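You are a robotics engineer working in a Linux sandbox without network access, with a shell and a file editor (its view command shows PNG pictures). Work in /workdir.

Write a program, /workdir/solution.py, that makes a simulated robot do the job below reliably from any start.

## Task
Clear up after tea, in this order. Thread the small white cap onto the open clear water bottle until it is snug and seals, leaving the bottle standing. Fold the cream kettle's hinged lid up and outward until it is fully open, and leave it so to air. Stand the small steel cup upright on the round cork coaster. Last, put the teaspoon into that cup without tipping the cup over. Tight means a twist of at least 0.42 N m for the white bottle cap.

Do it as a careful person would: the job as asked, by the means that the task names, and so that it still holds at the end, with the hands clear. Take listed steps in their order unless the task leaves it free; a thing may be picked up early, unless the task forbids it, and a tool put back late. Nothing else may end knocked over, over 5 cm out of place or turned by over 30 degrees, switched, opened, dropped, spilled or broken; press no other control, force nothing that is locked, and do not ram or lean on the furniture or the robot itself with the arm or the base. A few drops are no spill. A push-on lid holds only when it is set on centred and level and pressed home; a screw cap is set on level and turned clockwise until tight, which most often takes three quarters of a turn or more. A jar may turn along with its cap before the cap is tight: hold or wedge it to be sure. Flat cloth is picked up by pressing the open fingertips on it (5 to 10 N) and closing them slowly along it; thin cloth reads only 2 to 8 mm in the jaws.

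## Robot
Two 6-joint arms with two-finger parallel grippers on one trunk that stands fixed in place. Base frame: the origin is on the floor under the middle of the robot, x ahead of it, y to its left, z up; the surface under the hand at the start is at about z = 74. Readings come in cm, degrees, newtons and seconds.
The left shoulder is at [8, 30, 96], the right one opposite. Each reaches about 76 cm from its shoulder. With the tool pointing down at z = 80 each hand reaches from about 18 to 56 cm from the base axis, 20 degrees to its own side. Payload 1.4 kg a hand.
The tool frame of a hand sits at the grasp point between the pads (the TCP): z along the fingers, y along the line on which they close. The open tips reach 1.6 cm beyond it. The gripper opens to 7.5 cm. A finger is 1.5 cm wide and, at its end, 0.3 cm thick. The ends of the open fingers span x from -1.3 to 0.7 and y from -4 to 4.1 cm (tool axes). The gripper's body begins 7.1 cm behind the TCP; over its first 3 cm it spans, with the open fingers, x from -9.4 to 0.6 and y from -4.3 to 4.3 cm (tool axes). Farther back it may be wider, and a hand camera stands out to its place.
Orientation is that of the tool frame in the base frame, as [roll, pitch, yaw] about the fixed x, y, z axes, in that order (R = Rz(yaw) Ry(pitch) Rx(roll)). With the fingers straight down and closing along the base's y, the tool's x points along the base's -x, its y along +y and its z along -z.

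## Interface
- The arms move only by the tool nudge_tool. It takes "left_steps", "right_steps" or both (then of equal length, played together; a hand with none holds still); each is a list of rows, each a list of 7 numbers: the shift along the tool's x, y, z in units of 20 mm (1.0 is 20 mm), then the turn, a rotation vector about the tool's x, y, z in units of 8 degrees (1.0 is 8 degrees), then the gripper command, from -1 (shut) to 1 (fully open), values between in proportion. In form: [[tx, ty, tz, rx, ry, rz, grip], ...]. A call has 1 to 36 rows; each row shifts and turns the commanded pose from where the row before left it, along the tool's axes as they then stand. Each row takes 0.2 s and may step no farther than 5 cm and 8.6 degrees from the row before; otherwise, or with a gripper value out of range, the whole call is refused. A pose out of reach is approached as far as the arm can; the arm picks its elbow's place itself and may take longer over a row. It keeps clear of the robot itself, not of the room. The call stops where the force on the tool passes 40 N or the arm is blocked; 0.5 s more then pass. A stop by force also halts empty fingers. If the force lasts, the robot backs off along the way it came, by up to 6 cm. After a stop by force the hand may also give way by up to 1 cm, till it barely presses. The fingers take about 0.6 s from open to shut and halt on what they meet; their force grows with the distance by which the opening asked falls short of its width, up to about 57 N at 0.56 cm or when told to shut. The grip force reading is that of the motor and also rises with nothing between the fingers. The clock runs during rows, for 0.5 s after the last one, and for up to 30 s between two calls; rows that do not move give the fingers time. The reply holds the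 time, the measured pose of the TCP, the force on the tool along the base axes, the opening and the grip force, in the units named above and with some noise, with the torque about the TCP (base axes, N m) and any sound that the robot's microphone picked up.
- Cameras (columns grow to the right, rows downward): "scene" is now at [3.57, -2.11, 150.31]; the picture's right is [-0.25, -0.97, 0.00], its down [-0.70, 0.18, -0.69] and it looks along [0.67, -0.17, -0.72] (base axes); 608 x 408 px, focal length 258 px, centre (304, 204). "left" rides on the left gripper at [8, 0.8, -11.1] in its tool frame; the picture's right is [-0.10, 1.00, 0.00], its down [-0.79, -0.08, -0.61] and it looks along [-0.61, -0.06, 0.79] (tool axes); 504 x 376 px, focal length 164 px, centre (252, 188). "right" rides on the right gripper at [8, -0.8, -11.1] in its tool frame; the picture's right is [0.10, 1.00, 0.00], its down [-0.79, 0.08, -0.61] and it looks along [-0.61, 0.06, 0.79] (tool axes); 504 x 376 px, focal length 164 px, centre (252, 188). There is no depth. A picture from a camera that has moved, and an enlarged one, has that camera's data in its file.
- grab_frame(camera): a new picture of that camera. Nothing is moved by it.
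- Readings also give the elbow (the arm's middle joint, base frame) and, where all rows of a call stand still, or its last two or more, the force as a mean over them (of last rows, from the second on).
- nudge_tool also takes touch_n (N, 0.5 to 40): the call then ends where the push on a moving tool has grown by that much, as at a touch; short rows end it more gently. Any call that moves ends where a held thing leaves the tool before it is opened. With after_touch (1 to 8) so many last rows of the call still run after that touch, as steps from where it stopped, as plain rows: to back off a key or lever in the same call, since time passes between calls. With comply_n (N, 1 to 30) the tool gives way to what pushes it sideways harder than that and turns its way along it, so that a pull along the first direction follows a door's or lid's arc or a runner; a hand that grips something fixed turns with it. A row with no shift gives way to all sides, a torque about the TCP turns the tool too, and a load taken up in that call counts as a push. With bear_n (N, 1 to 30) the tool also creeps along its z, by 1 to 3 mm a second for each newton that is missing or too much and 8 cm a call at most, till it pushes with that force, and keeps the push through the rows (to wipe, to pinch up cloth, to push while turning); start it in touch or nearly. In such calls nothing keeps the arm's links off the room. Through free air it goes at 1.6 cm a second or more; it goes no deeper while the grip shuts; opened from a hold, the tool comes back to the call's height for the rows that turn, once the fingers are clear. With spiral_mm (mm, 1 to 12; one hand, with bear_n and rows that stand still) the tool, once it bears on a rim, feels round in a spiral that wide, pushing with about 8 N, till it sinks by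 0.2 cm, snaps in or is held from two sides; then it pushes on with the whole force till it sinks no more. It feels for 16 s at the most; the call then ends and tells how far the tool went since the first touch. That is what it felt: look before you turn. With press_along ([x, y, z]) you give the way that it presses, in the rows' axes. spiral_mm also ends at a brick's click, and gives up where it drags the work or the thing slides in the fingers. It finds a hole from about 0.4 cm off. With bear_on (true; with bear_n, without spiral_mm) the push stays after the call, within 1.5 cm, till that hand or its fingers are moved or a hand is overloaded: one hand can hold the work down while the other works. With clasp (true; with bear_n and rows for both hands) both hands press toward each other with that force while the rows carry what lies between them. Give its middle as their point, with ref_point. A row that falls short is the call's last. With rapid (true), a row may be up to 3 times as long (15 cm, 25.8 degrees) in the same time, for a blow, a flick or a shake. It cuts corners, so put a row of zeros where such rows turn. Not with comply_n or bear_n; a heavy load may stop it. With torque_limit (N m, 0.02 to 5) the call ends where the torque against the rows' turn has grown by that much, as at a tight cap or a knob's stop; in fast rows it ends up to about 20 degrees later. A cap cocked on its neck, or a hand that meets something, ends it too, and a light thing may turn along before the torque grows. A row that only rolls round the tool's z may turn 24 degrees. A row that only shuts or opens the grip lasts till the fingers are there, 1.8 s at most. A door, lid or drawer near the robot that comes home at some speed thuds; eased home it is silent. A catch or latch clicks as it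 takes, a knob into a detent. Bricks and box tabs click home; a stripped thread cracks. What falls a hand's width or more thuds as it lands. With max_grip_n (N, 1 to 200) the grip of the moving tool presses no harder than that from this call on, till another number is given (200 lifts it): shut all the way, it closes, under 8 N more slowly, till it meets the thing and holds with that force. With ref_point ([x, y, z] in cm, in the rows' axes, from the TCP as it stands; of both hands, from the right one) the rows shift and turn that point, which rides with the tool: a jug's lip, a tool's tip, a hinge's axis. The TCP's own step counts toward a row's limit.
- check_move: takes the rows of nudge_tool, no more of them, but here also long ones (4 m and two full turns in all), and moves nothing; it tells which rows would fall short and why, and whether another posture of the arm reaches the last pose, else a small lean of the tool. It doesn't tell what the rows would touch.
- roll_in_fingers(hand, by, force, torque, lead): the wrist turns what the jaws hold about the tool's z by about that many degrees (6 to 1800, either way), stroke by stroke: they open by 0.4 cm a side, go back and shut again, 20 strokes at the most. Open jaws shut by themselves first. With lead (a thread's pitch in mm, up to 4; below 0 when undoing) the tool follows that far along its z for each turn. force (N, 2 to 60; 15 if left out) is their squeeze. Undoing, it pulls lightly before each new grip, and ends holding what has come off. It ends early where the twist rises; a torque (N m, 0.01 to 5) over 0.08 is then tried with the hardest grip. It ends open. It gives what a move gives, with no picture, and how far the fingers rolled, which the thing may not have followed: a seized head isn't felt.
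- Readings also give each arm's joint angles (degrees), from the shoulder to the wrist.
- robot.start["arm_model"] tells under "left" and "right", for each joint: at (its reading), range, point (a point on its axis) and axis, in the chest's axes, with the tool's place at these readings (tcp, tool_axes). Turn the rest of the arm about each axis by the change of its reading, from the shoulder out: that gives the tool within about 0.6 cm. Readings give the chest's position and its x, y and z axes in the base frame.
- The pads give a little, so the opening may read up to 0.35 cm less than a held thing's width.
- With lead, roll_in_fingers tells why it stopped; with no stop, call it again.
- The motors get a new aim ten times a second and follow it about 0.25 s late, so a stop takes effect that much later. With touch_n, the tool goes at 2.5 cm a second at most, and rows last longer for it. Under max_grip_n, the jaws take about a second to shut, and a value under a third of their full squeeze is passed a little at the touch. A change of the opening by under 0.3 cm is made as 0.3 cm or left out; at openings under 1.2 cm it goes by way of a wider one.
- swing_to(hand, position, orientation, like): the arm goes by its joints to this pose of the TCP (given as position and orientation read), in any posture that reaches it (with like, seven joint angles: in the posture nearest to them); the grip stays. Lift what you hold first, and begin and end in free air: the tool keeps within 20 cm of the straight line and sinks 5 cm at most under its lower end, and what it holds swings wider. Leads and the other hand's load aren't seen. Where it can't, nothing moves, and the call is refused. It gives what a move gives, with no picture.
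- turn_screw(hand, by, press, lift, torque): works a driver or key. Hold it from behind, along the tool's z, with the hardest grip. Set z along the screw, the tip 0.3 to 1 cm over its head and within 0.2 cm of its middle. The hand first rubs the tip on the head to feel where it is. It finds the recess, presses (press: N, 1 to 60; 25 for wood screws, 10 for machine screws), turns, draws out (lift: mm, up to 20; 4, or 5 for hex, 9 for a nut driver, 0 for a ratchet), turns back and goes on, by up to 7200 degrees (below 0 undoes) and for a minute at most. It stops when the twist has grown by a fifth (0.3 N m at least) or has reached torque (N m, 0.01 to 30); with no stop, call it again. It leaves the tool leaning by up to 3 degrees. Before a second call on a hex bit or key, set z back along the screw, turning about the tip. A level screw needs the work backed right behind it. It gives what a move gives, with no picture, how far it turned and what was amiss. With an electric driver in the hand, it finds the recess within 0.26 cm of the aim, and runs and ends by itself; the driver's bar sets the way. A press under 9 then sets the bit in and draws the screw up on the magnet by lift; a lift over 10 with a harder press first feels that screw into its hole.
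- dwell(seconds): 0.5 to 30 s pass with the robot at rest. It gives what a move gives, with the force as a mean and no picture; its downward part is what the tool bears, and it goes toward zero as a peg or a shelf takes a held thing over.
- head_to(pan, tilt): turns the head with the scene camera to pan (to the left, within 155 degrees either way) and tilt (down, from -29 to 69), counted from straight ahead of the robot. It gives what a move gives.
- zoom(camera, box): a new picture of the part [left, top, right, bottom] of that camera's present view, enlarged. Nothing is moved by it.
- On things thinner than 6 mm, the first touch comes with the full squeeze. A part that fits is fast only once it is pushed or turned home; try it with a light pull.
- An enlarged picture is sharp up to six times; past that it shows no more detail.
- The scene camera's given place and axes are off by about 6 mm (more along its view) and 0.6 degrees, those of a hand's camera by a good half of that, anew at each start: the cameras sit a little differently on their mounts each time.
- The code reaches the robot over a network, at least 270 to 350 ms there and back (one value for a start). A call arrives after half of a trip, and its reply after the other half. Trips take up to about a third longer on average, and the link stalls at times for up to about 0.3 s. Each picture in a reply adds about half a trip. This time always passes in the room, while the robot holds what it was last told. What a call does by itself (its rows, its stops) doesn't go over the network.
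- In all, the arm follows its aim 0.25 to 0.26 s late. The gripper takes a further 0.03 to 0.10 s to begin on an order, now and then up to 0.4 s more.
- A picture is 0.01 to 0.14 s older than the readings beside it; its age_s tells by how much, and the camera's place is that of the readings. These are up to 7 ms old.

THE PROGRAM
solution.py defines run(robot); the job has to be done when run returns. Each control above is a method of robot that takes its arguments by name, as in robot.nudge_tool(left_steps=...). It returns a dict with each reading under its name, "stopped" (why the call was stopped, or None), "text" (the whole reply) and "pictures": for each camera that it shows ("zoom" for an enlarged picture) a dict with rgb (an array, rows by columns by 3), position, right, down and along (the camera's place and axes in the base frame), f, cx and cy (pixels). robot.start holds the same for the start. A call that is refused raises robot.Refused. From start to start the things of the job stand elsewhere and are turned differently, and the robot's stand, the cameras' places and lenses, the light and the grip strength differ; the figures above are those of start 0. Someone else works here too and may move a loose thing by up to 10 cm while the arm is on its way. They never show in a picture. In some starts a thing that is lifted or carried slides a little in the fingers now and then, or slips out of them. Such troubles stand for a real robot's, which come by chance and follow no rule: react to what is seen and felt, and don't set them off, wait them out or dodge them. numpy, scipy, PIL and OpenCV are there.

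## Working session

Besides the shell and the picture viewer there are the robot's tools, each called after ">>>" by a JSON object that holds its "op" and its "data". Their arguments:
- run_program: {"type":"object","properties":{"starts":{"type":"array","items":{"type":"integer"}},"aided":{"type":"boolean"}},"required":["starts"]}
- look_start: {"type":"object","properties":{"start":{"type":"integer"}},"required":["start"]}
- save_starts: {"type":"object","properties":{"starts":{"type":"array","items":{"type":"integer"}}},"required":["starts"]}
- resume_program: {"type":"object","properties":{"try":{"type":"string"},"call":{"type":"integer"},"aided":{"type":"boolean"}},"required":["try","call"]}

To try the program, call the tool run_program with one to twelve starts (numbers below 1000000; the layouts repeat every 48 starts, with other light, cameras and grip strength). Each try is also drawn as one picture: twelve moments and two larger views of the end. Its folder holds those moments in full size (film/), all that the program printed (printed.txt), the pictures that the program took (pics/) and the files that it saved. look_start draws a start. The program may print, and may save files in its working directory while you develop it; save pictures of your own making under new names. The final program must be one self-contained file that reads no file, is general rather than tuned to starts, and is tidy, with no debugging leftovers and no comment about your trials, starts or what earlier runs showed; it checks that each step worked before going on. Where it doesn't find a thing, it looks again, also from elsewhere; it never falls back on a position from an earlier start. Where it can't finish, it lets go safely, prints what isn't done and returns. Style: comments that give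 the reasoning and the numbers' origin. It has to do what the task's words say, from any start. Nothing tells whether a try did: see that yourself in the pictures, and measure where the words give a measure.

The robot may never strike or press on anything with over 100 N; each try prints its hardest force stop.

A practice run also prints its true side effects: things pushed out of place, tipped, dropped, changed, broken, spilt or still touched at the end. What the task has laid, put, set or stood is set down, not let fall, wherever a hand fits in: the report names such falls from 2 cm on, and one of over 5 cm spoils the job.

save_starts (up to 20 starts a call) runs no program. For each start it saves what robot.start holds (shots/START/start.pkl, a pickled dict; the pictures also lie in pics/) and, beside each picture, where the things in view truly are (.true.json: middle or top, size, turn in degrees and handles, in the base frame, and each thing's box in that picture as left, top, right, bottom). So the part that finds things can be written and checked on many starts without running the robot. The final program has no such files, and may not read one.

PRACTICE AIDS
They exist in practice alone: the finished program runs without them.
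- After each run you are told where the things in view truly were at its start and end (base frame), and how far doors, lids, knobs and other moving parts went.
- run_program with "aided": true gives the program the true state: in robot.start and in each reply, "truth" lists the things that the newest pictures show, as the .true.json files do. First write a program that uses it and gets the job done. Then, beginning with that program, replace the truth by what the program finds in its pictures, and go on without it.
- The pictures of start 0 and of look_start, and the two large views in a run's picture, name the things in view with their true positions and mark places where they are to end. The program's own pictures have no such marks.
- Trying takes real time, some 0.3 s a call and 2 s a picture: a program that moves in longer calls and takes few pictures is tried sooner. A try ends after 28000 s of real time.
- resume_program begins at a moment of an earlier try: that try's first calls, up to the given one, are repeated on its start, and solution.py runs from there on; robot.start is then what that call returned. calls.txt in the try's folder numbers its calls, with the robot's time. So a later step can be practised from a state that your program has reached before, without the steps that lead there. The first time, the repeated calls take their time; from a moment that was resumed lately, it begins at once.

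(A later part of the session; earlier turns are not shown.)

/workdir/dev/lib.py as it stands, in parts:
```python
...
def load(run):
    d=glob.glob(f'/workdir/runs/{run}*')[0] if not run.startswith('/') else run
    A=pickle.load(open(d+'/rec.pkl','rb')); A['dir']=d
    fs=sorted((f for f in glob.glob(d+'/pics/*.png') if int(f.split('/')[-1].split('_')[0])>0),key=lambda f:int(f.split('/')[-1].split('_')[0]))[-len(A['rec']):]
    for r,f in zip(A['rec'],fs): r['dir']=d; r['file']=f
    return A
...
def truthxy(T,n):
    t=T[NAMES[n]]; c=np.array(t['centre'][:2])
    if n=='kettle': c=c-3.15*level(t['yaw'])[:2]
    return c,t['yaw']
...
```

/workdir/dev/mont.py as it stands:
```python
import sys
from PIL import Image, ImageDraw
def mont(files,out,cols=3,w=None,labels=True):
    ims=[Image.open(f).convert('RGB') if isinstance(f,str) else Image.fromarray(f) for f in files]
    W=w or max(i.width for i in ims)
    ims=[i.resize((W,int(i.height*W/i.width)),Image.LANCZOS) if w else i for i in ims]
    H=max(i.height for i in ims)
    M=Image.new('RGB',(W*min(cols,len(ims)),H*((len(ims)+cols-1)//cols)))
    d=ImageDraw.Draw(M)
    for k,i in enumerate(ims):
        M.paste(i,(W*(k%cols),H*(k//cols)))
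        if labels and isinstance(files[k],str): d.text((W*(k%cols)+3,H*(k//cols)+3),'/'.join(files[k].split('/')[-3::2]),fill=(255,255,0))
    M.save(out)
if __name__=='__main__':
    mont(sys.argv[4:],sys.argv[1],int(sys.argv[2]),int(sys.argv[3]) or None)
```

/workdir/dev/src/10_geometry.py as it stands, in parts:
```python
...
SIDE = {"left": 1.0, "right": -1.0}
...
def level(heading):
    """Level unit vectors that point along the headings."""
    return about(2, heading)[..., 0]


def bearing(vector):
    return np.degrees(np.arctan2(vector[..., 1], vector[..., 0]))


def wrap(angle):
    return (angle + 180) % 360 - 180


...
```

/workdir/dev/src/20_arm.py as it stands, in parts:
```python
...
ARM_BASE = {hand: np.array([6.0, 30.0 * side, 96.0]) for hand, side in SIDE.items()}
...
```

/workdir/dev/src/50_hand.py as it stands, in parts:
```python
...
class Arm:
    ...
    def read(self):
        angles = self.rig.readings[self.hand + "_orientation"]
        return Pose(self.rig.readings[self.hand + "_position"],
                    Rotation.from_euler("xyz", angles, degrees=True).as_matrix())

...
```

```bash
cd /workdir; cat dev/src/50_hand.py dev/src/60_rig.py
```

```text
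# ---------------------------------------------------------------------------- one arm

class Setback(Exception):
    """An attempt didn't work; the step looks again and starts over."""


# What parts an arm from its readings: six joint offsets, the shift and tilt of its base, the wrist's
# sag at a level hand, and the shift and turn of its camera. The spreads follow the robot's data.
ERROR_USUAL = np.r_[np.zeros(11), 0.5, np.zeros(6)]
ERROR_SPREAD = np.array([1, 1, 1, 3, 3, 3, 0.8, 0.8, 0.2, 0.8, 0.8, 0.15, 0.3, 0.3, 0.3, 0.35, 0.35, 0.35])
# Measured on the joints: the lag (degrees) at which each begins to move, and its stiffness (N m a degree).
FRICTION = np.array([0.2, 0.6, 0.42, 0.38, 0.27, 0.27])
STIFFNESS = np.array([1.4, 1.4, 1.4, 0.18, 0.18, 0.18])


class Arm:
    """Moves one arm in true coordinates, that is, with its calibrated errors taken out."""

    def __init__(self, rig, hand):
        self.rig, self.hand = rig, hand
        self.errors = ERROR_USUAL.copy()
        self.mount = self.read.inverse() @ View(rig.readings["pictures"][hand]).given
        self.sightings = []  # joint angles, view, pixels and table points of each registered picture
        self.command, self.grip = self.read, 1.0
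        self.load = None  # balls (tool axes) of what the hand carries

    @property
    def read(self):
        angles = self.rig.readings[self.hand + "_orientation"]
        return Pose(self.rig.readings[self.hand + "_position"],
                    Rotation.from_euler("xyz", angles, degrees=True).as_matrix())

    @property
    def q(self):
        return inverse(self.hand, self.read)

    @property
    def pose(self):
        return self.true_pose(self.q)

    @property
    def gap(self):
        return self.rig.readings[self.hand + "_finger_gap"]

    @property
    def force(self):
        return np.array(self.rig.readings[self.hand + "_force"])

    def base(self, errors):
        R = turned([errors[9], errors[10], 0])
        return Pose(ARM_BASE[self.hand] + errors[6:9] - R @ ARM_BASE[self.hand], R)

    @staticmethod
    def offsets(q, errors):
        sag = errors[11] * np.sin(np.radians(q[..., 1:4].sum(-1, keepdims=True)))
        return errors[:6] + sag * np.eye(6)[3]

    def true_pose(self, q, errors=None):
        errors = self.errors if errors is None else errors
        return self.base(errors) @ forward(self.hand, q + self.offsets(q, errors))

    def camera(self, q, errors=None):
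        errors = self.errors if errors is None else errors
        return self.true_pose(q, errors) @ self.mount.corrected(errors[12:])

    def joints(self, pose):
        """The joint readings at which the tool truly has this pose."""
        q = inverse(self.hand, self.base(self.errors).inverse() @ pose)
        return q - self.offsets(q, self.errors)

    def slack(self, q):
        """Room to the ends of the joints' ranges, for the motors and for the links alike."""
        return np.minimum(slack(q), slack(q + self.offsets(q, self.errors)))

    def balls(self, q=None, gap=None, load=None):
        q = self.q if q is None else q
        middles, radii = arm_balls(self.hand, q + self.offsets(q, self.errors), self.gap if gap is None else gap,
                                   self.load if load is None else load)
        return self.base(self.errors).at(middles), radii

    def room(self, q, gap=None, load=None, but=(), at_work=False, other_arm=None):
        """Clearance of the arm at joint angles q from the known things, except those in `but`.

        At work the fingertips may come down to the table.
        """
        middles, radii = self.balls(q, gap, load)
        posts = [post for name, thing in self.rig.things.items() if name not in but for post in thing.posts()]
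        room = clearance((middles, radii), posts, other_arm or self.rig.arms[OTHER[self.hand]].balls())
        above = middles[..., 2] - radii - TABLE
        if at_work:
            above = above + 3.0 * (np.linalg.norm(middles - self.true_pose(q).p[..., None, :], axis=-1) < 5.5)
        return np.minimum(room, above.min(-1))

    def margin(self, poses, **how):
        """How safe true poses are, in cm of room; past 2 degrees left in a joint, 2 more count as 1 cm."""
        q = self.joints(poses)
        return np.minimum(self.room(q, **how), self.slack(q) / 2 - 1)

    def follow(self, way, push=None, **options):
        """Takes the joints through the readings `way`, a row each; returns why it was stopped, or None.

        Each joint's command runs ahead of it by its friction, and by what it takes to `push`.
        """
        last, commands = self.q, []
        lead = np.clip(inverse(self.hand, self.command) - last, -FRICTION, FRICTION)
        for q in way:
            lead, last = np.clip(lead + 8 * (q - last), -FRICTION, FRICTION), q
            commands.append(forward(self.hand, q + lead + (0 if push is None else self.give(q, push))))
        path = between_poses([self.command] + commands, 4.5, 8.0)
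        for first in range(0, len(path) - 1, 36):
            part = path[first:first + 37]
            rows = [[*(a.R.T @ (b.p - a.p) / 2).tolist(), *(turn_of(a.R.T @ b.R) / 8).tolist(), self.grip]
                    for a, b in zip(part, part[1:])]
            stopped = self.rig.call("nudge_tool", **{self.hand + "_steps": rows}, **options)["stopped"]
            self.command = part[-1]
            if stopped:  # the command then stays on the path, where the tool has got to
                nearest = min(between_poses(part, 0.1, 0.5), key=self.read.distance)
                self.command = nearest if self.read.distance(nearest) < 0.9 else self.read
                return stopped
        return None

    def give(self, q, push):
        """How far the joints give under a force (N) and a torque (N m) of the tool, in base axes."""
        here = forward(self.hand, q)
        slopes = np.array([here.error_to(forward(self.hand, q + 0.1 * step)) * 10 for step in np.eye(6)])
        return slopes @ (np.asarray(push) * np.repeat([np.degrees(0.01), 1], 3)) / STIFFNESS

    def slide(self, *poses, step=1.5, turn=5.0, **options):
        """Straight through true poses, by at most `step` cm and `turn` degrees in 0.2 s."""
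        return self.follow([self.joints(pose) for pose in between_poses([self.pose, *poses], step, turn)[1:]], **options)

    def glide(self, way, **options):
        """Follows a way through free air. There, how the joints lag shows where the command truly lies."""
        before = way[-2] if len(way) > 1 else self.q
        if self.follow(way, **options):
            raise Setback(f"the {self.hand} hand met something")
        lead = inverse(self.hand, self.command) - self.q
        moving = (np.abs(way[-1] - before) > 0.3) & (np.abs(self.q - before) > 0.15)
        lead = np.where(moving, (lead + FRICTION * np.sign(way[-1] - before)) / 2, lead)
        self.command = forward(self.hand, self.q + np.clip(lead, -FRICTION - 0.2, FRICTION + 0.2))

    def reach(self, pose, within=0.12, step=1.5, **options):
        """Straight through free air to a true pose. The motors scatter by about 1 mm, so it may take tries."""
        for _ in range(6):
            self.glide([self.joints(on) for on in between_poses([self.pose, pose], step, 5.0)[1:]], **options)
            if self.pose.distance(pose) < within:
                break
            options = {}

    def jaws(self, gap, squeeze=None):
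        """Sets the opening; with `squeeze` (N) the jaws shut and hold with that force."""
        self.grip = float(np.clip(2 * gap / OPEN - 1, -1, 1))
        options = {} if squeeze is None else {"max_grip_n": squeeze}
        self.rig.call("nudge_tool", **{self.hand + "_steps": [[0.0] * 6 + [self.grip]]}, **options)

    def route(self, goal):
        """Joint angles along a clear way to the joint angles `goal`, or None.

        The way is the shortest through a cloud of random postures, whose links are checked only
        as they are needed. It keeps 2.5 cm clear, less near an end that has less.
        """
        ends = np.array([self.q, goal])
        end_room, end_points = self.room(ends), self.true_pose(ends).p

        def clear(q):
            away = np.linalg.norm(self.true_pose(q).p[:, None] - end_points, axis=-1)
            return self.room(q) >= np.minimum(2.5, (end_room - 0.25 + 0.15 * away).min(-1))

        def between(a, b):
            return np.linspace(a, b, int(np.abs(b - a).max() / 2.5) + 2)

        if clear(between(*ends)).all():
            return between(*ends)
        rng = np.random.default_rng(0)
        for spread, count in ((1.0, 300), (2.0, 900)):
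            share = np.clip(rng.uniform(-0.3, 1.3, (count, 1)), 0, 1)
            cloud = ends[0] + share * (ends[1] - ends[0])
            cloud += spread * rng.normal(size=(count, 6)) * rng.uniform(0.2, 1, (count, 1)) * [12, 16, 16, 16, 10, 15]
            tips = self.true_pose(cloud).p
            # Over the part of the table whose things are known, and not toward the robot's own trunk.
            fit = (self.slack(cloud) > 2) & (tips[:, 0] > 20) & (np.abs(tips[:, 1]) < 45) & clear(cloud)
            nodes = np.vstack([ends, cloud[fit]])
            cost = np.linalg.norm((nodes[:, None] - nodes) * [1, 1, 0.7, 0.5, 0.4, 0.25], axis=-1) ** 1.15
            checked = set()
            for _ in range(400):
                length, before = dijkstra(cost, indices=1, return_predecessors=True)
                if not np.isfinite(length[0]):
                    break
                way = [0]
                while way[-1] != 1:
                    way.append(before[way[-1]])
                legs = list(zip(way, way[1:]))
                blocked = [leg for leg in legs if leg not in checked and not clear(between(*nodes[list(leg)])).all()]
                if not blocked:
                    return np.vstack([between(*nodes[list(leg)]) for leg in legs])
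                checked.update(legs)
                for a, b in blocked:
                    cost[a, b] = cost[b, a] = 0
        return None

    def travel(self, pose, step=3.0):
        """Goes to a pose in free air, round whatever is in the way."""
        way = self.route(self.joints(pose))
        if way is None:
            raise Setback(f"no clear way for the {self.hand} hand")
        path, kept = forward(self.hand, way), [0]
        for k in range(1, len(way) - 1):
            if path[kept[-1]].distance(path[k + 1], per_degree=step / 7) > step:
                kept.append(k)
        self.glide(way[kept[1:] + [len(way) - 1]])
        if self.pose.distance(pose) > 0.4:
            self.reach(pose, within=0.4)

    def park(self):
        """Back and outward, where the arm hides nothing on the table from the head."""
        self.travel(Pose([27, 38 * SIDE[self.hand], 97], aim(15 * SIDE[self.hand])))

    def grain_misses(self, errors, ground=None):
        """How far, under these errors, the registered pictures' grain lies from where it belongs."""
        cameras = self.camera(np.array([seen[0] for seen in self.sightings]), errors)
        misses = []
        for k, (_, view, pixels, points) in enumerate(self.sightings):
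            points = points if ground is None else ground(points)
            # The angle is what is measured: 1 mm at 20 cm is about what the model leaves over.
            scale = 0.005 * np.linalg.norm(points - cameras.p[k], axis=1, keepdims=True) + 0.1
            misses.append(((view.hit(pixels, TABLE, cameras[k]) - points)[:, :2] / scale).ravel())
        return misses

    def refit(self):
        """Fits the errors to all registered pictures; the newest, nearest to the work, counts most."""
        def misses(errors):
            *older, newest = self.grain_misses(errors)
            return np.concatenate(older + [2.5 * newest, (errors - ERROR_USUAL) / ERROR_SPREAD])

        self.errors = least_squares(misses, self.errors, x_scale=ERROR_SPREAD, max_nfev=6).x


# ---------------------------------------------------------------------------- the whole robot

class Rig:
    """The robot, its calibration and what it knows of the table."""

    def __init__(self, robot):
        self.robot, self.readings = robot, robot.start
        self.things = {}
        self.arms = {hand: Arm(self, hand) for hand in SIDE}
        self.head_error = np.zeros(6)
        self.whole = {}  # the newest whole picture of each camera
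        self.chart = None

    def call(self, name, **arguments):
        reply = getattr(self.robot, name)(**arguments)
        if "left_position" in reply:
            self.readings = reply
        return reply

    def picture(self, camera, box=None):
        """A new view with its true pose, and with the arms masked."""
        if box is None:
            view = self.whole[camera] = View(self.call("grab_frame", camera=camera)["pictures"][camera])
        else:
            view = View(self.call("zoom", camera=camera, box=[float(edge) for edge in box])["pictures"]["zoom"])
            view.wood_tint = view.wood_tint if view.wood_seen else self.whole[camera].wood_tint
        if camera == "scene":
            view.pose = view.given.corrected(self.head_error)
        else:
            view.pose = self.arms[camera].camera(self.arms[camera].q)
        for hand, arm in self.arms.items():
            if hand == camera:
                view.hide_own_hand(arm.pose, arm.gap)
            else:
                view.hide_balls(*arm.balls())
        return view

    def close_up(self, camera, points, margin=1.0):
        """A view enlarged so that it holds the points with `margin` cm to spare."""
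        whole = self.whole[camera]
        pose = whole.pose if camera == "scene" else self.arms[camera].camera(self.arms[camera].q)
        points = np.reshape(points, (-1, 3))
        pixels = whole.project(points, pose)
        spare = margin * whole.f / max(((points - pose.p) @ pose.R[:, 2]).min(), 5)
        low, high = pixels.min(0) - spare, pixels.max(0) + spare
        size = whole.size * np.clip(((high - low) / whole.size).max(), 1 / 6, 1)
        corner = np.clip((low + high - size) / 2, 0, whole.size - size)
        return self.picture(camera, [*corner, *(corner + size)])

    def sight(self, arm, rough=False):
        """A whole picture from a free hand, whose grain also refines that arm's calibration."""
        view = self.picture(arm.hand)
        found = register(self.chart, view, rough)
        if found and (rough or np.linalg.norm(view.pose.error_to(found[0])[:3]) < 1.5):
            some = np.linspace(0, len(found[1]) - 1, min(40, len(found[1]) // 2)).astype(int)
            arm.sightings.append((arm.q, view, found[1][some], found[2][some]))
            arm.refit()
            view.pose = arm.camera(arm.q)
        return view

    def draw_chart(self, views):
        """Merges the grain in the head's views; sharper views count more."""
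        layers = [(*grain(view), view.f ** 2) for view in views]
        weight = sum(shown * sharp for _, shown, sharp in layers)
        merged = sum(streaks * shown * sharp for streaks, shown, sharp in layers) / (weight + 1)
        self.chart = merged.astype(np.float32), (weight > 0).astype(np.float32)

    def calibrate(self):
        """Finds the errors of both arms and of the head's camera.

        The table's grain is the target: the head charts it, and the hands look at it from postures
        that work all joints. These lie above the bottle's height and short of the kettle.
        """
        for arm in self.arms.values():
            arm.slide(arm.pose.shifted(9 * UP))
            arm.park()
        self.call("head_to", pan=0, tilt=55)
        self.picture("scene")
        views = [self.close_up("scene", [[18, y, TABLE], [18, y + 45, TABLE], [80, y + 22, TABLE]]) for y in (-45, 0)]
        self.draw_chart(views)
        for hand, arm in self.arms.items():
            side = SIDE[hand]
            self.sight(arm, rough=True)
            for x, y, z, heading, lean, bank in ((36, 24, 98, 65, 0, 0), (45, 22, 101, -5, 42, 0),
                                                 (43, 2, 100, -35, 22, 0), (30, 4, 98, -60, 5, 20),
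                                                 (34, 16, 98, -100, 0, 0), (26, 24, 98, -20, 5, -22)):
                arm.travel(Pose([x, y * side, z], aim(heading * side, lean, bank * side)))
                self.sight(arm, rough=True)
            arm.park()
            if len(arm.sightings) < 3:
                raise Setback(f"the {hand} hand's camera shows too little of the table")
        head, arms = views[0], list(self.arms.values())

        def ground(head_error):
            return lambda points: head.hit(head.project(points), TABLE, head.pose.corrected(head_error))

        def misses(x):
            parts = [x[:6] / 0.6]
            for arm, errors in zip(arms, x[6:].reshape(2, -1)):
                parts += arm.grain_misses(errors, ground(x[:6])) + [(errors - ERROR_USUAL) / ERROR_SPREAD]
            return np.concatenate(parts)

        x = least_squares(misses, np.concatenate([np.zeros(6)] + [arm.errors for arm in arms]), max_nfev=10).x
        for arm, errors in zip(arms, x[6:].reshape(2, -1)):
            arm.errors = errors
            arm.sightings = [(*seen[:3], ground(x[:6])(seen[3])) for seen in arm.sightings]
        self.head_error = x[:6]
        for view in views + [self.whole["scene"]]:
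            view.pose = view.given.corrected(self.head_error)
        self.draw_chart(views)
```

```bash
cd /workdir; cat dev/src/65_find.py dev/src/70_bottle.py dev/src/90_debug.py dev/e8.py dev/lib.py dev/sh.py; grep -E "^(wind|stroke 5|stroke 4|stroke 6)" runs/015_start11/log.txt | cut -c1-200
```

```text
    def look(self, name, camera="scene", guess=None, ways=ON_TABLE):
        """Fits a thing anew in a close-up of the place where it was, or where it is guessed to be."""
        thing = guess or self.things[name]
        view = self.close_up(camera, thing.points(), 2.0)
        away = np.linalg.norm((thing.p - view.pose.p)[:2])
        for other_name, other in self.things.items():
            if other_name not in (name, "coaster") and np.linalg.norm((other.p - view.pose.p)[:2]) < away + 3:
                other.hide(view)
        return thing.fitted([view], ways)

    def search(self, name, camera="scene"):
        """Searches all of the table that a camera shows; a thing that is found is noted."""
        if camera == "scene":
            view = self.close_up(camera, [[18, -40, TABLE], [18, 40, TABLE], [80, 0, TABLE + 23]])
        else:
            view = self.sight(self.arms[camera])
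        for other_name, other in self.things.items():
            if other_name != name:
                other.hide(view)
        spots = CHART[::2, ::2].reshape(-1, 3)
        spots = spots[(np.hypot(spots[:, 0], spots[:, 1]) < 82) & (np.abs(spots[:, 1]) < 50)]
        for guess in scan(view, SHAPES[name], spots):
            thing = self.look(name, camera, guess)
            if guess.fit > 0.3 and thing.is_there:
                self.things[name] = thing
                return thing
        return None

    def locate(self, name):
        """Where a thing is now: where it was, else anywhere that the head or then a hand sees it."""
        if name in self.things:
            thing = self.look(name)
            if thing.is_there:
                self.things[name] = thing
                return thing
        thing = self.search(name)
        if thing is None:
            raise Setback(f"the {name} isn't to be seen")
        return thing


# ---------------------------------------------------------------------------- step 1: the cap

TIP = np.array([-0.3, 0.0, 1.1])  # the middle of the pads' last centimetre, in tool axes


def best_of(margin, cost, what, least=0.3):
    """The candidate with the best trade of margin (up to 2 cm) against cost."""
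    score = np.where(margin > least, np.minimum(margin, 2.0) - cost, -np.inf)
    if not np.isfinite(score.max()):
        raise Setback(f"no safe way to {what}")
    return score.argmax()


def pinch(point, heading, lean):
    """The pose whose fingers straddle `point` and reach down to its height, no lower."""
    angle = np.radians(lean)
    above = 0.5 * np.cos(angle) + 1.0 * np.abs(np.sin(angle))  # from TIP to the ends' lowest corner
    return placing(TIP, point + np.asarray(above)[..., None] * UP, aim(heading, lean))


CAP_LEANS = np.arange(0, 56, 5.0)
CAP_GAP = 5.6  # the jaws' opening when they pass round the cap


def plan_sweeps(rig, holder=None):
    """For each of CAP_LEANS, the first and last heading of the left hand's widest sweep round the neck."""
    headings = np.arange(120, -150, -5.0)
    lean, heading = grid(CAP_LEANS, headings)
    poses = pinch(rig.things["bottle"].p + (BOTTLE_HEIGHT - 1.4) * UP, heading, lean)
    margins = [rig.arms["left"].margin(poses.shifted(up * UP), gap=CAP_GAP, but=["bottle", "cap"], other_arm=holder)
               for up in (0, 3.5)]
    sweeps = np.zeros((len(CAP_LEANS), 2))
    for k, free in enumerate((np.minimum(*margins) > 0.5).reshape(len(CAP_LEANS), -1)):
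        runs = np.flatnonzero(np.diff(np.r_[0, free, 0])).reshape(-1, 2)
        if len(runs):
            first, end = runs[np.diff(runs).argmax()]
            spare = max(0, end - first - 25) // 2  # 120 degrees are enough
            sweeps[k] = headings[first + spare], headings[end - 1 - spare]
    return sweeps


def plan_cap_grips(rig, holder=None):
    """Grips on the cap, with their margins, costs and leans. The lean stays till the cap is on, to keep it level."""
    sweeps = plan_sweeps(rig, holder)
    heading, lean = grid(range(-120, 121, 10), CAP_LEANS)
    sweep = np.resize(sweeps[:, 0] - sweeps[:, 1], len(lean))
    grips = pinch(rig.things["cap"].p + 0.2 * UP, heading, lean)
    margin = np.minimum(*(rig.arms["left"].margin(grips.shifted(up * UP), gap=6.5, but=["cap"], at_work=True,
                                                  other_arm=holder) for up in (0, 6)))
    return grips, margin * (sweep >= 25), 0.015 * lean + 100 / np.maximum(sweep, 1) + 0.002 * np.abs(heading), lean


def plan_hold(rig):
    """The right hand's grip on the bottle that leaves the left one the most room.

    The hand lies nearly level: steeper, its body would meet the bottle. Its camera then hangs
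    below it, which keeps the grip high, just under the bottle's shoulder.
    """
    arm = rig.arms["right"]
    heading, lean, spare = grid(range(-10, 130, 8), (79, 85, 91), (1.0, 1.8))
    height = 10.7 * np.sin(np.radians(lean)) - 11.9 * np.cos(np.radians(lean)) + spare
    grips = placing([-0.3, 0, 0.7], rig.things["bottle"].p + height[:, None] * UP, aim(heading, lean))
    margin = np.minimum.reduce([arm.margin(grips.shifted(-back * level(heading)), gap=OPEN, but=but)
                                for back, but in ((0, ["bottle"]), (3.5, ["bottle"]), (7, []))])
    cost = np.full(len(margin), np.inf)
    for k in np.flatnonzero(margin > 0.3):
        _, cap_margin, cap_cost, _ = plan_cap_grips(rig, arm.balls(arm.joints(grips[k]), gap=6.7))
        cost[k] = np.where(cap_margin > 0.3, cap_cost - np.minimum(cap_margin, 2), np.inf).min()
    k = best_of(np.minimum(margin, 1.2), cost, "hold the bottle")
    log("hold", heading[k], lean[k], height[k].round(1), margin[k].round(2), cost[k].round(2))
    return grips[k], level(heading[k])


def hold_bottle(rig):
    """Takes the bottle by its body where it stands, so that it can't turn with the cap."""
    arm = rig.arms["right"]
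    bottle = rig.locate("bottle")
    grip, ahead = plan_hold(rig)
    arm.jaws(OPEN)
    arm.travel(grip.shifted(-7 * ahead))
    now = rig.locate("bottle")
    grip = grip.shifted(now.p - bottle.p)
    arm.reach(grip.shifted(-3.5 * ahead))
    arm.reach(grip, step=0.6, within=0.2)
    arm.jaws(0, squeeze=20)
    now = rig.look("bottle")
    log("held", bottle.p, now.p, now.fit, now.shown, arm.gap)
    rig.things["bottle"] = now


def take_cap(rig):
    arm = rig.arms["left"]
    cap = rig.locate("cap")
    grips, margin, cost, lean = plan_cap_grips(rig)
    k = best_of(margin, cost, "take the cap")
    log("cap", lean[k], margin[k], cost[k])
    arm.jaws(6.5)
    arm.travel(grips[k].shifted(6 * UP))
    rig.sight(arm)
    now = rig.look("cap", "left")
    log("cap seen", cap.p, now.p, now.fit, now.shown)
    grip = grips[k].shifted(now.p - cap.p)
    arm.reach(grip.shifted(2.2 * UP), within=0.2)
    arm.reach(grip, step=0.6)
    arm.jaws(0, squeeze=20)
    held = arm.pose.inverse() @ now.pose
    arm.slide(arm.pose.shifted(4 * UP))
    del rig.things["cap"]
    return held, lean[k]

# ---- dev only
import pickle as _pk, time as _time
_LOG = open('log.txt', 'w'); _REC = []; _TRUTH = {}; _STATE = {'n': 0, 'rig': None}
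np.set_printoptions(suppress=True, linewidth=170, precision=2)
def log(*a): print(*a, file=_LOG, flush=True)
_call, _picture, _init = Rig.call, Rig.picture, Rig.__init__
def _dinit(self, robot):
    _STATE['rig'] = self
    for t in robot.start.get('truth', []): _TRUTH[t['name']] = t
    _init(self, robot)
def _dcall(self, name, **k):
    r = _call(self, name, **k); _STATE['n'] += 1
    for t in r.get('truth', []): _TRUTH[t['name']] = t
    if 'left_position' in r:
        for h in ('left', 'right'):
            if h + '_steps' in k or k.get('hand') == h:
                extra = '|'.join(l for l in r['text'].split('\n') if not l.startswith(('left_', 'right_', 'chest', 'head', 'time', 'left joints', 'right joints')))
                P = self.arms[h].pose
                log(f"  #{_STATE['n']} {r['time_s']} {h[0]} n={len(k.get(h + '_steps', []))}", P.p, 'F', r[h + '_force'], 'T', r[h + '_ft_torque'], 'g', r[h + '_finger_gap'], r[h + '_finger_force'], {a: b for a, b in k.items() if not a.endswith('_steps')} or '', extra[:330])
    return r
def _dpicture(self, camera, box=None):
    v = _picture(self, camera, box)
    import sys
    fr = sys._getframe(1); names = []
    while fr and len(names) < 4: names.append(fr.f_code.co_name); fr = fr.f_back
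    _REC.append(dict(n=_STATE['n'], cam=camera, view=v, by=names, tag=_STATE.get('tag'), truth=dict(_TRUTH), zoom=box is not None,
                     arms={h: (a.pose.p, a.pose.R, a.gap, a.q) for h, a in self.arms.items()}))
    return v
Rig.call, Rig.picture, Rig.__init__ = _dcall, _dpicture, _dinit
_fitted=Thing.fitted
def _dfitted(self,views,*a,**k):
    t=_fitted(self,views,*a,**k)
    for v in views:
        for d in _REC[::-1]:
            if d['view'] is v:
                p,n,o,_=t.edges(v,0.25); d['draw']=(v.project(p),v.project((p+n*o[:,None])[o<9])); d['note']=f'{t.fit:.2f} {t.shown:.2f}'; d['thing']=(t.p,t.pose.R); break
    return t
Thing.fitted=_dfitted
def dump():
    out = []
    for d in _REC:
        d = dict(d); v = d.pop('view')
        d.update(f=v.f, centre=v.centre, pose=(v.pose.p, v.pose.R), given=(v.given.p, v.given.R), wood=v.wood_tint, seen=cv2.imencode('.png', np.uint8(v.seen))[1])
        out.append(d)
    rig = _STATE['rig']
    _pk.dump(dict(rec=out, errors={h: a.errors for h, a in rig.arms.items()}, head=rig.head_error, chart=rig.chart and [np.float16(c) for c in rig.chart]), open('rec.pkl', 'wb'))
def tr(*names): return ' '.join(f"{n}:{_TRUTH[n]['centre']} y{_TRUTH[n]['yaw']} t{_TRUTH[n]['tilt']}" for n in names if n in _TRUTH)
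def run(robot):
    rig=Rig(robot)
    try:
        rig.calibrate()
        for n in SHAPES: t=rig.locate(n)
        hold_bottle(rig); rig.arms['right'].jaws(0,squeeze=40)
        held,lean=take_cap(rig)
        arm=rig.arms['left']; b=rig.things['bottle']
        first,last=plan_sweeps(rig)[int(lean/5)]; log('sweep',first,last,'held',held.p)
        over=placing(held.p,b.p+(BOTTLE_HEIGHT+0.5)*UP,aim(first,lean))
        arm.load=np.array([[*held.at([0,0,0.8]),2.3]])
        arm.travel(over.shifted(2.5*UP)); arm.reach(over,within=0.1)
        pts=Thing(BOTTLE,b.pose).points(); pts=pts[pts[:,2]>88]; pts=np.vstack([pts,pts+2*UP])
        def see(t): rig.close_up('left',pts,0.5); log('>>',t,(arm.pose@held).p-b.p,tr('white bottle cap','water bottle'))
        see('over')
        z=BOTTLE_HEIGHT-1.5
        arm.slide(over.shifted(-2*UP),step=0.3); see('down')
        z=(arm.pose@held).p[2]-74
        for k in range(9):
            c=b.p+(z-0.1)*UP
            why=arm.slide(*[placing(held.p,c,aim(a,lean)) for a in np.arange(first-3,last-1,-3)],turn=8,push=[0,0,-3,0,0,0],torque_limit=0.25)
            r=rig.call('dwell',seconds=0.6); log('stroke',k,why,bearing(np.cross(arm.pose.R[:,1],UP)),r['left_force'],r['left_ft_torque'],r['right_force'],r['right_ft_torque'])
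            see('stroke'); z=(arm.pose@held).p[2]-74; h=bearing(np.cross(arm.pose.R[:,1],UP))
            if why:
                c=(arm.pose@held).p
                for a in np.arange(2,50,2.5):
                    if h-a<last-12: break
                    w=arm.slide(placing(held.p,c,aim(h-a,lean))); r=rig.call('dwell',seconds=0.6)
                    rig.picture('left')
                    log('wind',a,round(h-bearing(np.cross(arm.pose.R[:,1],UP)),1),'R',round(bearing(rig.arms['right'].pose.R[:,2]),1),r['left_ft_torque'][2],r['right_ft_torque'][2],tr('white bottle cap','water bottle'),w,[l for l in r['text'].split('\n') if 'sound' in l or 'heard' in l])
            arm.slide(arm.pose)
            arm.jaws(CAP_GAP); pass
            if why: break
            c=b.p+z*UP
            arm.slide(*[placing(held.p,c,aim(a,lean)) for a in np.linspace(h,first,int((first-h)/6)+2)[1:]],turn=8); arm.reach(placing(held.p,c,aim(first,lean)))
            arm.jaws(0,squeeze=45)
        arm.jaws(6.5); arm.load=None; arm.slide(arm.pose.shifted(5*UP)); r=rig.arms['right']; r.jaws(OPEN); r.slide(r.pose.shifted(-7*r.pose.R[:,2]))
        rig.close_up('scene',pts,4)
    finally: dump()
"""loads the source parts into one namespace for offline tests"""
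import glob,pickle,sys,time,json
import numpy as np
np.set_printoptions(suppress=True,linewidth=170,precision=2)
exec(compile(''.join(open(_f).read() for _f in sorted(glob.glob('/workdir/dev/src/[0-8]*.py'))),'src','exec'))
def log(*a): pass
sys.path.insert(0,'/workdir/dev')
from mont import mont
def readpose(r,h): return Pose(r[h+'_position'],Rotation.from_euler('xyz',r[h+'_orientation'],degrees=True).as_matrix())
from PIL import Image
def load(run):
    d=glob.glob(f'/workdir/runs/{run}*')[0] if not run.startswith('/') else run
    A=pickle.load(open(d+'/rec.pkl','rb')); A['dir']=d
    fs=sorted((f for f in glob.glob(d+'/pics/*.png') if int(f.split('/')[-1].split('_')[0])>0),key=lambda f:int(f.split('/')[-1].split('_')[0]))[-len(A['rec']):]
    for r,f in zip(A['rec'],fs): r['dir']=d; r['file']=f
    return A
def viewof(r):
    f=r['file']; R=r['given'][1]
    v=View(dict(rgb=np.array(Image.open(f).convert('RGB')),f=r['f'],cx=r['centre'][0],cy=r['centre'][1],position=r['given'][0],right=R[:,0],down=R[:,1],along=R[:,2]))
    v.pose=Pose(*r['pose']); v.wood_tint=r['wood']; v.seen=cv2.imdecode(r['seen'],0).astype(np.float32); return v
def draw(view,things,scale=1,reach=0.25):
    im=cv2.resize(view.rgb,None,fx=scale,fy=scale,interpolation=cv2.INTER_CUBIC).copy()
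    for t in things:
        p,n,o,_=t.edges(view,reach)
        for a in view.project(p): cv2.circle(im,tuple(int(v) for v in a*scale),1,(0,255,0),-1)
        for a in view.project((p+n*o[:,None])[o<9]): cv2.circle(im,tuple(int(v) for v in a*scale),1,(0,120,255),-1)
    return im
NAMES={'kettle':'kettle','bottle':'water bottle','coaster':'coaster','cup':'steel cup','spoon':'teaspoon','cap':'white bottle cap'}
def truthxy(T,n):
    t=T[NAMES[n]]; c=np.array(t['centre'][:2])
    if n=='kettle': c=c-3.15*level(t['yaw'])[:2]
    return c,t['yaw']
RUNS=['009_start3']+[f'010_start{k}' for k in (49,55,58,60,63,69,76,83)]
"""sh.py run first_call [last_call] : montage of the program's pictures"""
exec(open('/workdir/dev/lib.py').read())
A=load(sys.argv[1]); a=int(sys.argv[2]); b=int(sys.argv[3]) if len(sys.argv)>3 else 9999
cams=sys.argv[4].split(',') if len(sys.argv)>4 else ['left','right','scene']
ims=[]
for r in A['rec']:
    if a<=r['n']<=b and r['cam'] in cams:
        im=np.array(Image.open(r['file']).convert('RGB'))
        if 'draw' in r:
            for x in r['draw'][0]: cv2.circle(im,(int(x[0]),int(x[1])),1,(0,255,0),-1)
            for x in r['draw'][1]: cv2.circle(im,(int(x[0]),int(x[1])),1,(0,120,255),-1)
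        im=cv2.resize(im,(456,int(456*im.shape[0]/im.shape[1])),interpolation=cv2.INTER_AREA)
        cv2.putText(im,f"{r['n']} {r['cam']} {r.get('note','')}",(3,14),0,0.45,(255,255,0),1); ims.append(im)
mont(ims[:16],'/workdir/dev/v.png',4,456); print(len(ims))
wind 2.0 0.6 R 6.0 0.22 -0.12 white bottle cap:[41.6, 19.0, 91.3] y94.0 t0 water bottle:[41.5, 19.0, 83.0] y27.0 t0 None []
wind 4.5 2.2 R 6.0 0.36 -0.23 white bottle cap:[41.5, 19.0, 91.3] y92.0 t0 water bottle:[41.5, 19.0, 83.0] y27.0 t0 None []
wind 7.0 4.1 R 6.0 0.45 -0.24 white bottle cap:[41.5, 19.0, 91.3] y91.0 t0 water bottle:[41.5, 19.0, 83.0] y27.0 t0 None []
wind 9.5 6.2 R 6.1 0.48 -0.33 white bottle cap:[41.5, 19.0, 91.3] y89.0 t0 water bottle:[41.5, 19.0, 83.0] y27.0 t0 None []
wind 12.0 8.4 R 5.9 0.54 -0.4 white bottle cap:[41.5, 19.0, 91.3] y88.0 t0 water bottle:[41.5, 18.9, 83.0] y27.0 t0 None []
wind 14.5 10.7 R 5.8 0.57 -0.46 white bottle cap:[41.5, 18.9, 91.3] y86.0 t0 water bottle:[41.5, 18.9, 83.0] y27.0 t0 None []
wind 17.0 13.1 R 5.8 0.66 -0.51 white bottle cap:[41.5, 18.9, 91.3] y84.0 t0 water bottle:[41.5, 18.9, 83.0] y27.0 t0 None []
wind 19.5 15.3 R 5.7 0.7 -0.5 white bottle cap:[41.5, 18.9, 91.3] y82.0 t0 water bottle:[41.5, 18.9, 83.0] y27.0 t0 None []
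wind 22.0 17.2 R 5.5 0.7 -0.58 white bottle cap:[41.5, 18.9, 91.3] y81.0 t1 water bottle:[41.5, 18.8, 83.0] y27.0 t0 None []
wind 24.5 19.8 R 5.4 0.77 -0.6 white bottle cap:[41.4, 18.8, 91.3] y78.0 t1 water bottle:[41.5, 18.8, 83.0] y26.0 t0 None []
wind 27.0 22.2 R 5.3 0.79 -0.6 white bottle cap:[41.4, 18.8, 91.3] y77.0 t1 water bottle:[41.5, 18.8, 83.0] y26.0 t1 None []
wind 29.5 24.6 R 5.2 0.78 -0.63 white bottle cap:[41.4, 18.8, 91.3] y75.0 t1 water bottle:[41.4, 18.7, 83.0] y26.0 t1 None []
wind 32.0 26.3 R 5.0 0.91 -0.77 white bottle cap:[41.4, 18.7, 91.3] y73.0 t1 water bottle:[41.4, 18.7, 83.0] y26.0 t1 None []
wind 34.5 27.9 R 4.7 1.03 -0.84 white bottle cap:[41.3, 18.7, 91.3] y72.0 t1 water bottle:[41.4, 18.6, 83.0] y25.0 t1 None []
wind 37.0 30.0 R 4.3 1.09 -0.86 white bottle cap:[41.3, 18.6, 91.4] y71.0 t1 water bottle:[41.4, 18.4, 83.0] y24.0 t1 None []
wind 39.5 32.1 R 4.2 1.22 -0.97 white bottle cap:[41.3, 18.5, 91.4] y70.0 t1 water bottle:[41.4, 18.4, 83.0] y23.0 t1 None []
wind 42.0 34.1 R 3.9 1.24 -1.03 white bottle cap:[41.3, 18.5, 91.4] y69.0 t2 water bottle:[41.4, 18.3, 83.0] y22.0 t1 None []
wind 44.5 36.9 R 3.7 1.24 -1.05 white bottle cap:[41.3, 18.4, 91.4] y69.0 t2 water bottle:[41.4, 18.2, 83.0] y22.0 t2 None []
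wind 47.0 39.9 R 3.7 1.18 -0.96 white bottle cap:[41.3, 18.4, 91.4] y69.0 t2 water bottle:[41.4, 18.2, 83.0] y22.0 t2 None []
wind 49.5 43.7 R 3.5 0.89 -0.73 white bottle cap:[41.4, 18.4, 91.4] y66.0 t2 water bottle:[41.6, 18.2, 83.0] y19.0 t2 None []
```

```bash
cd /workdir; python3 - <<'E'
exec(open('dev/lib.py').read())
T=json.load(open(glob.glob('shots/0/pics/*scene*.true.json')[0]))
for t in (T if isinstance(T,list) else T['things']):
    if 'kettle' in t['name'] or 'cup' in t['name'] or 'spoon' in t['name']: print(t)
for s in range(36):
    T=json.load(open(glob.glob(f'shots/{s}/pics/*scene*.true.json')[0])); T={t['name']:t for t in (T if isinstance(T,list) else T['things'])}
    if 'kettle' not in T: print(s,'no kettle'); continue
    c,y=truthxy(T,'kettle'); k=c-1.25*level(y)[:2]
    o=[f"{h[0]} d{np.linalg.norm(k-ARM_BASE[h][:2]):.0f} rel{wrap(y-bearing(k-ARM_BASE[h][:2])):.0f}" for h in SIDE]
    print(s,k.round(0),round(y),*o,end=' | ' if s%2==0 else '\n')
E
```

```text
{'name': 'kettle lid', 'centre': [65.2, -9.9, 93.9], 'handles': [[63.6, -10.0, 96.2]], 'moves': 'turns', 'axis': [0.0, 1.0, 0.0], 'pivot': [71.1, -10.0, 93.9], 'now': -0.0, 'shut_open': [0.0, 82.0], 'box': [265, 177, 301, 202]}
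{'name': 'steel cup', 'centre': [46.9, -33.3, 76.6], 'size': [7.4, 7.2, 5.2], 'yaw': 36.0, 'tilt': 0, 'foot_top_z': [74.0, 79.2], 'box': [353, 239, 376, 264]}
{'name': 'teaspoon', 'centre': [36.5, -13.0, 74.7], 'size': [14.0, 2.9, 1.4], 'yaw': 81.0, 'tilt': 0, 'foot_top_z': [74.0, 75.4], 'handles': [[36.2, -14.9, 74.7]], 'box': [290, 293, 335, 302]}
{'name': 'kettle switch', 'centre': [70.4, -19.7, 76.2], 'handles': [[70.7, -20.1, 76.6]], 'moves': 'turns', 'axis': [0.87, 0.5, 0.0], 'pivot': [68.5, -16.3, 76.2], 'now': -0.0, 'shut_open': [0.0, 14.0], 'box': [305, 207, 312, 214]}
{'name': 'kettle', 'centre': [68.0, -10.0, 83.8], 'size': [21.9, 15.6, 19.6], 'yaw': 0.0, 'tilt': 0, 'foot_top_z': [74.0, 93.6], 'handles': [[77.4, -10.0, 85.3]], 'box': [265, 172, 307, 246]}
0 [ 64. -10.] 0 l d70 rel35 r d61 rel-19 | 1 [63.  0.] 0 l d64 rel28 r d64 rel-28
2 [ 64. -10.] 0 l d71 rel35 r d61 rel-19 | 3 [63.  7.] 45 l d62 rel67 r d68 rel12
4 [60.  0.] 0 l d61 rel29 r d61 rel-29 | 5 [60. -5.] 0 l d64 rel33 r d60 rel-25
6 [70. -5.] 0 l d73 rel29 r d69 rel-21 | 7 [68. -5.] 0 l d71 rel29 r d67 rel-22
8 [60. -1.] 0 l d62 rel30 r d61 rel-28 | 9 [60. -8.] 0 l d66 rel36 r d58 rel-22
10 [65. -5.] 0 l d69 rel31 r d64 rel-23 | 11 [60. -7.] 0 l d65 rel35 r d58 rel-23
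12 [66.  0.] 0 l d67 rel27 r d67 rel-27 | 13 [71. -5.] 0 l d73 rel28 r d69 rel-21
14 [64. -5.] 0 l d68 rel31 r d63 rel-23 | 15 [ 69. -10.] 0 l d74 rel32 r d66 rel-18
16 [65. -1.] 0 l d66 rel28 r d65 rel-26 | 17 [60. -8.] 0 l d66 rel35 r d58 rel-22
18 [ 71. -10.] 0 l d76 rel32 r d68 rel-17 | 19 [ 68. -10.] 0 l d74 rel33 r d65 rel-18
20 [ 60. -10.] 0 l d67 rel37 r d57 rel-20 | 21 [63.  7.] 45 l d62 rel67 r d68 rel12
22 [65. -5.] 0 l d68 rel31 r d64 rel-23 | 23 [65. -8.] 0 l d70 rel33 r d63 rel-21
24 [69. -5.] 0 l d72 rel29 r d68 rel-22 | 25 [59. -5.] 0 l d64 rel33 r d59 rel-25
26 [63. -5.] 0 l d67 rel32 r d62 rel-24 | 27 [ 63. -10.] 0 l d70 rel35 r d61 rel-19
28 [57. -5.] 0 l d62 rel35 r d56 rel-26 | 29 [60.  0.] 0 l d61 rel29 r d62 rel-29
30 [68. -5.] 0 l d71 rel29 r d67 rel-22 | 31 [66. -5.] 0 l d70 rel30 r d65 rel-23
32 [70. -5.] 0 l d73 rel29 r d69 rel-21 | 33 [65.  0.] 0 l d66 rel27 r d66 rel-27
34 [65. -6.] 0 l d69 rel31 r d63 rel-22 | 35 [55. -6.] 0 l d61 rel37 r d54 rel-26
```

View /workdir/start0/pics/000_scene.png

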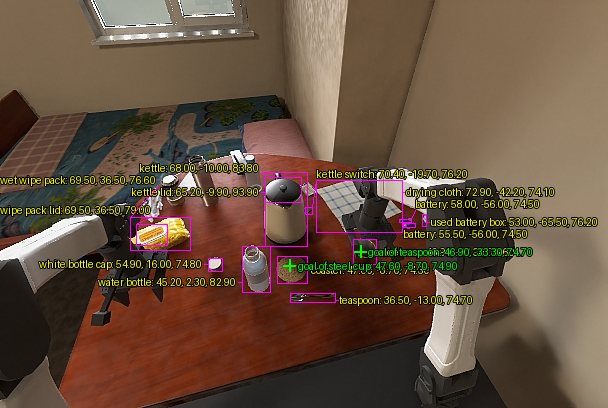

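```bash
cd /workdir; python3 - <<'E'
exec(open('dev/lib.py').read())
ims=[]
for run in ('015_start0','015_start11'):
    A=load(run)
    R=[r for r in A['rec'] if r['cam']=='left' and 'see' in r['by']]
    for r in (R[0],R[1],R[-1]): ims.append(np.array(Image.open(r['file']).convert('RGB')))
    ims.append(np.array(Image.open(A['rec'][-1]['file']).convert('RGB')))
mont(ims,'dev/v.png',4,456)
E
```

```text
(no output)
```

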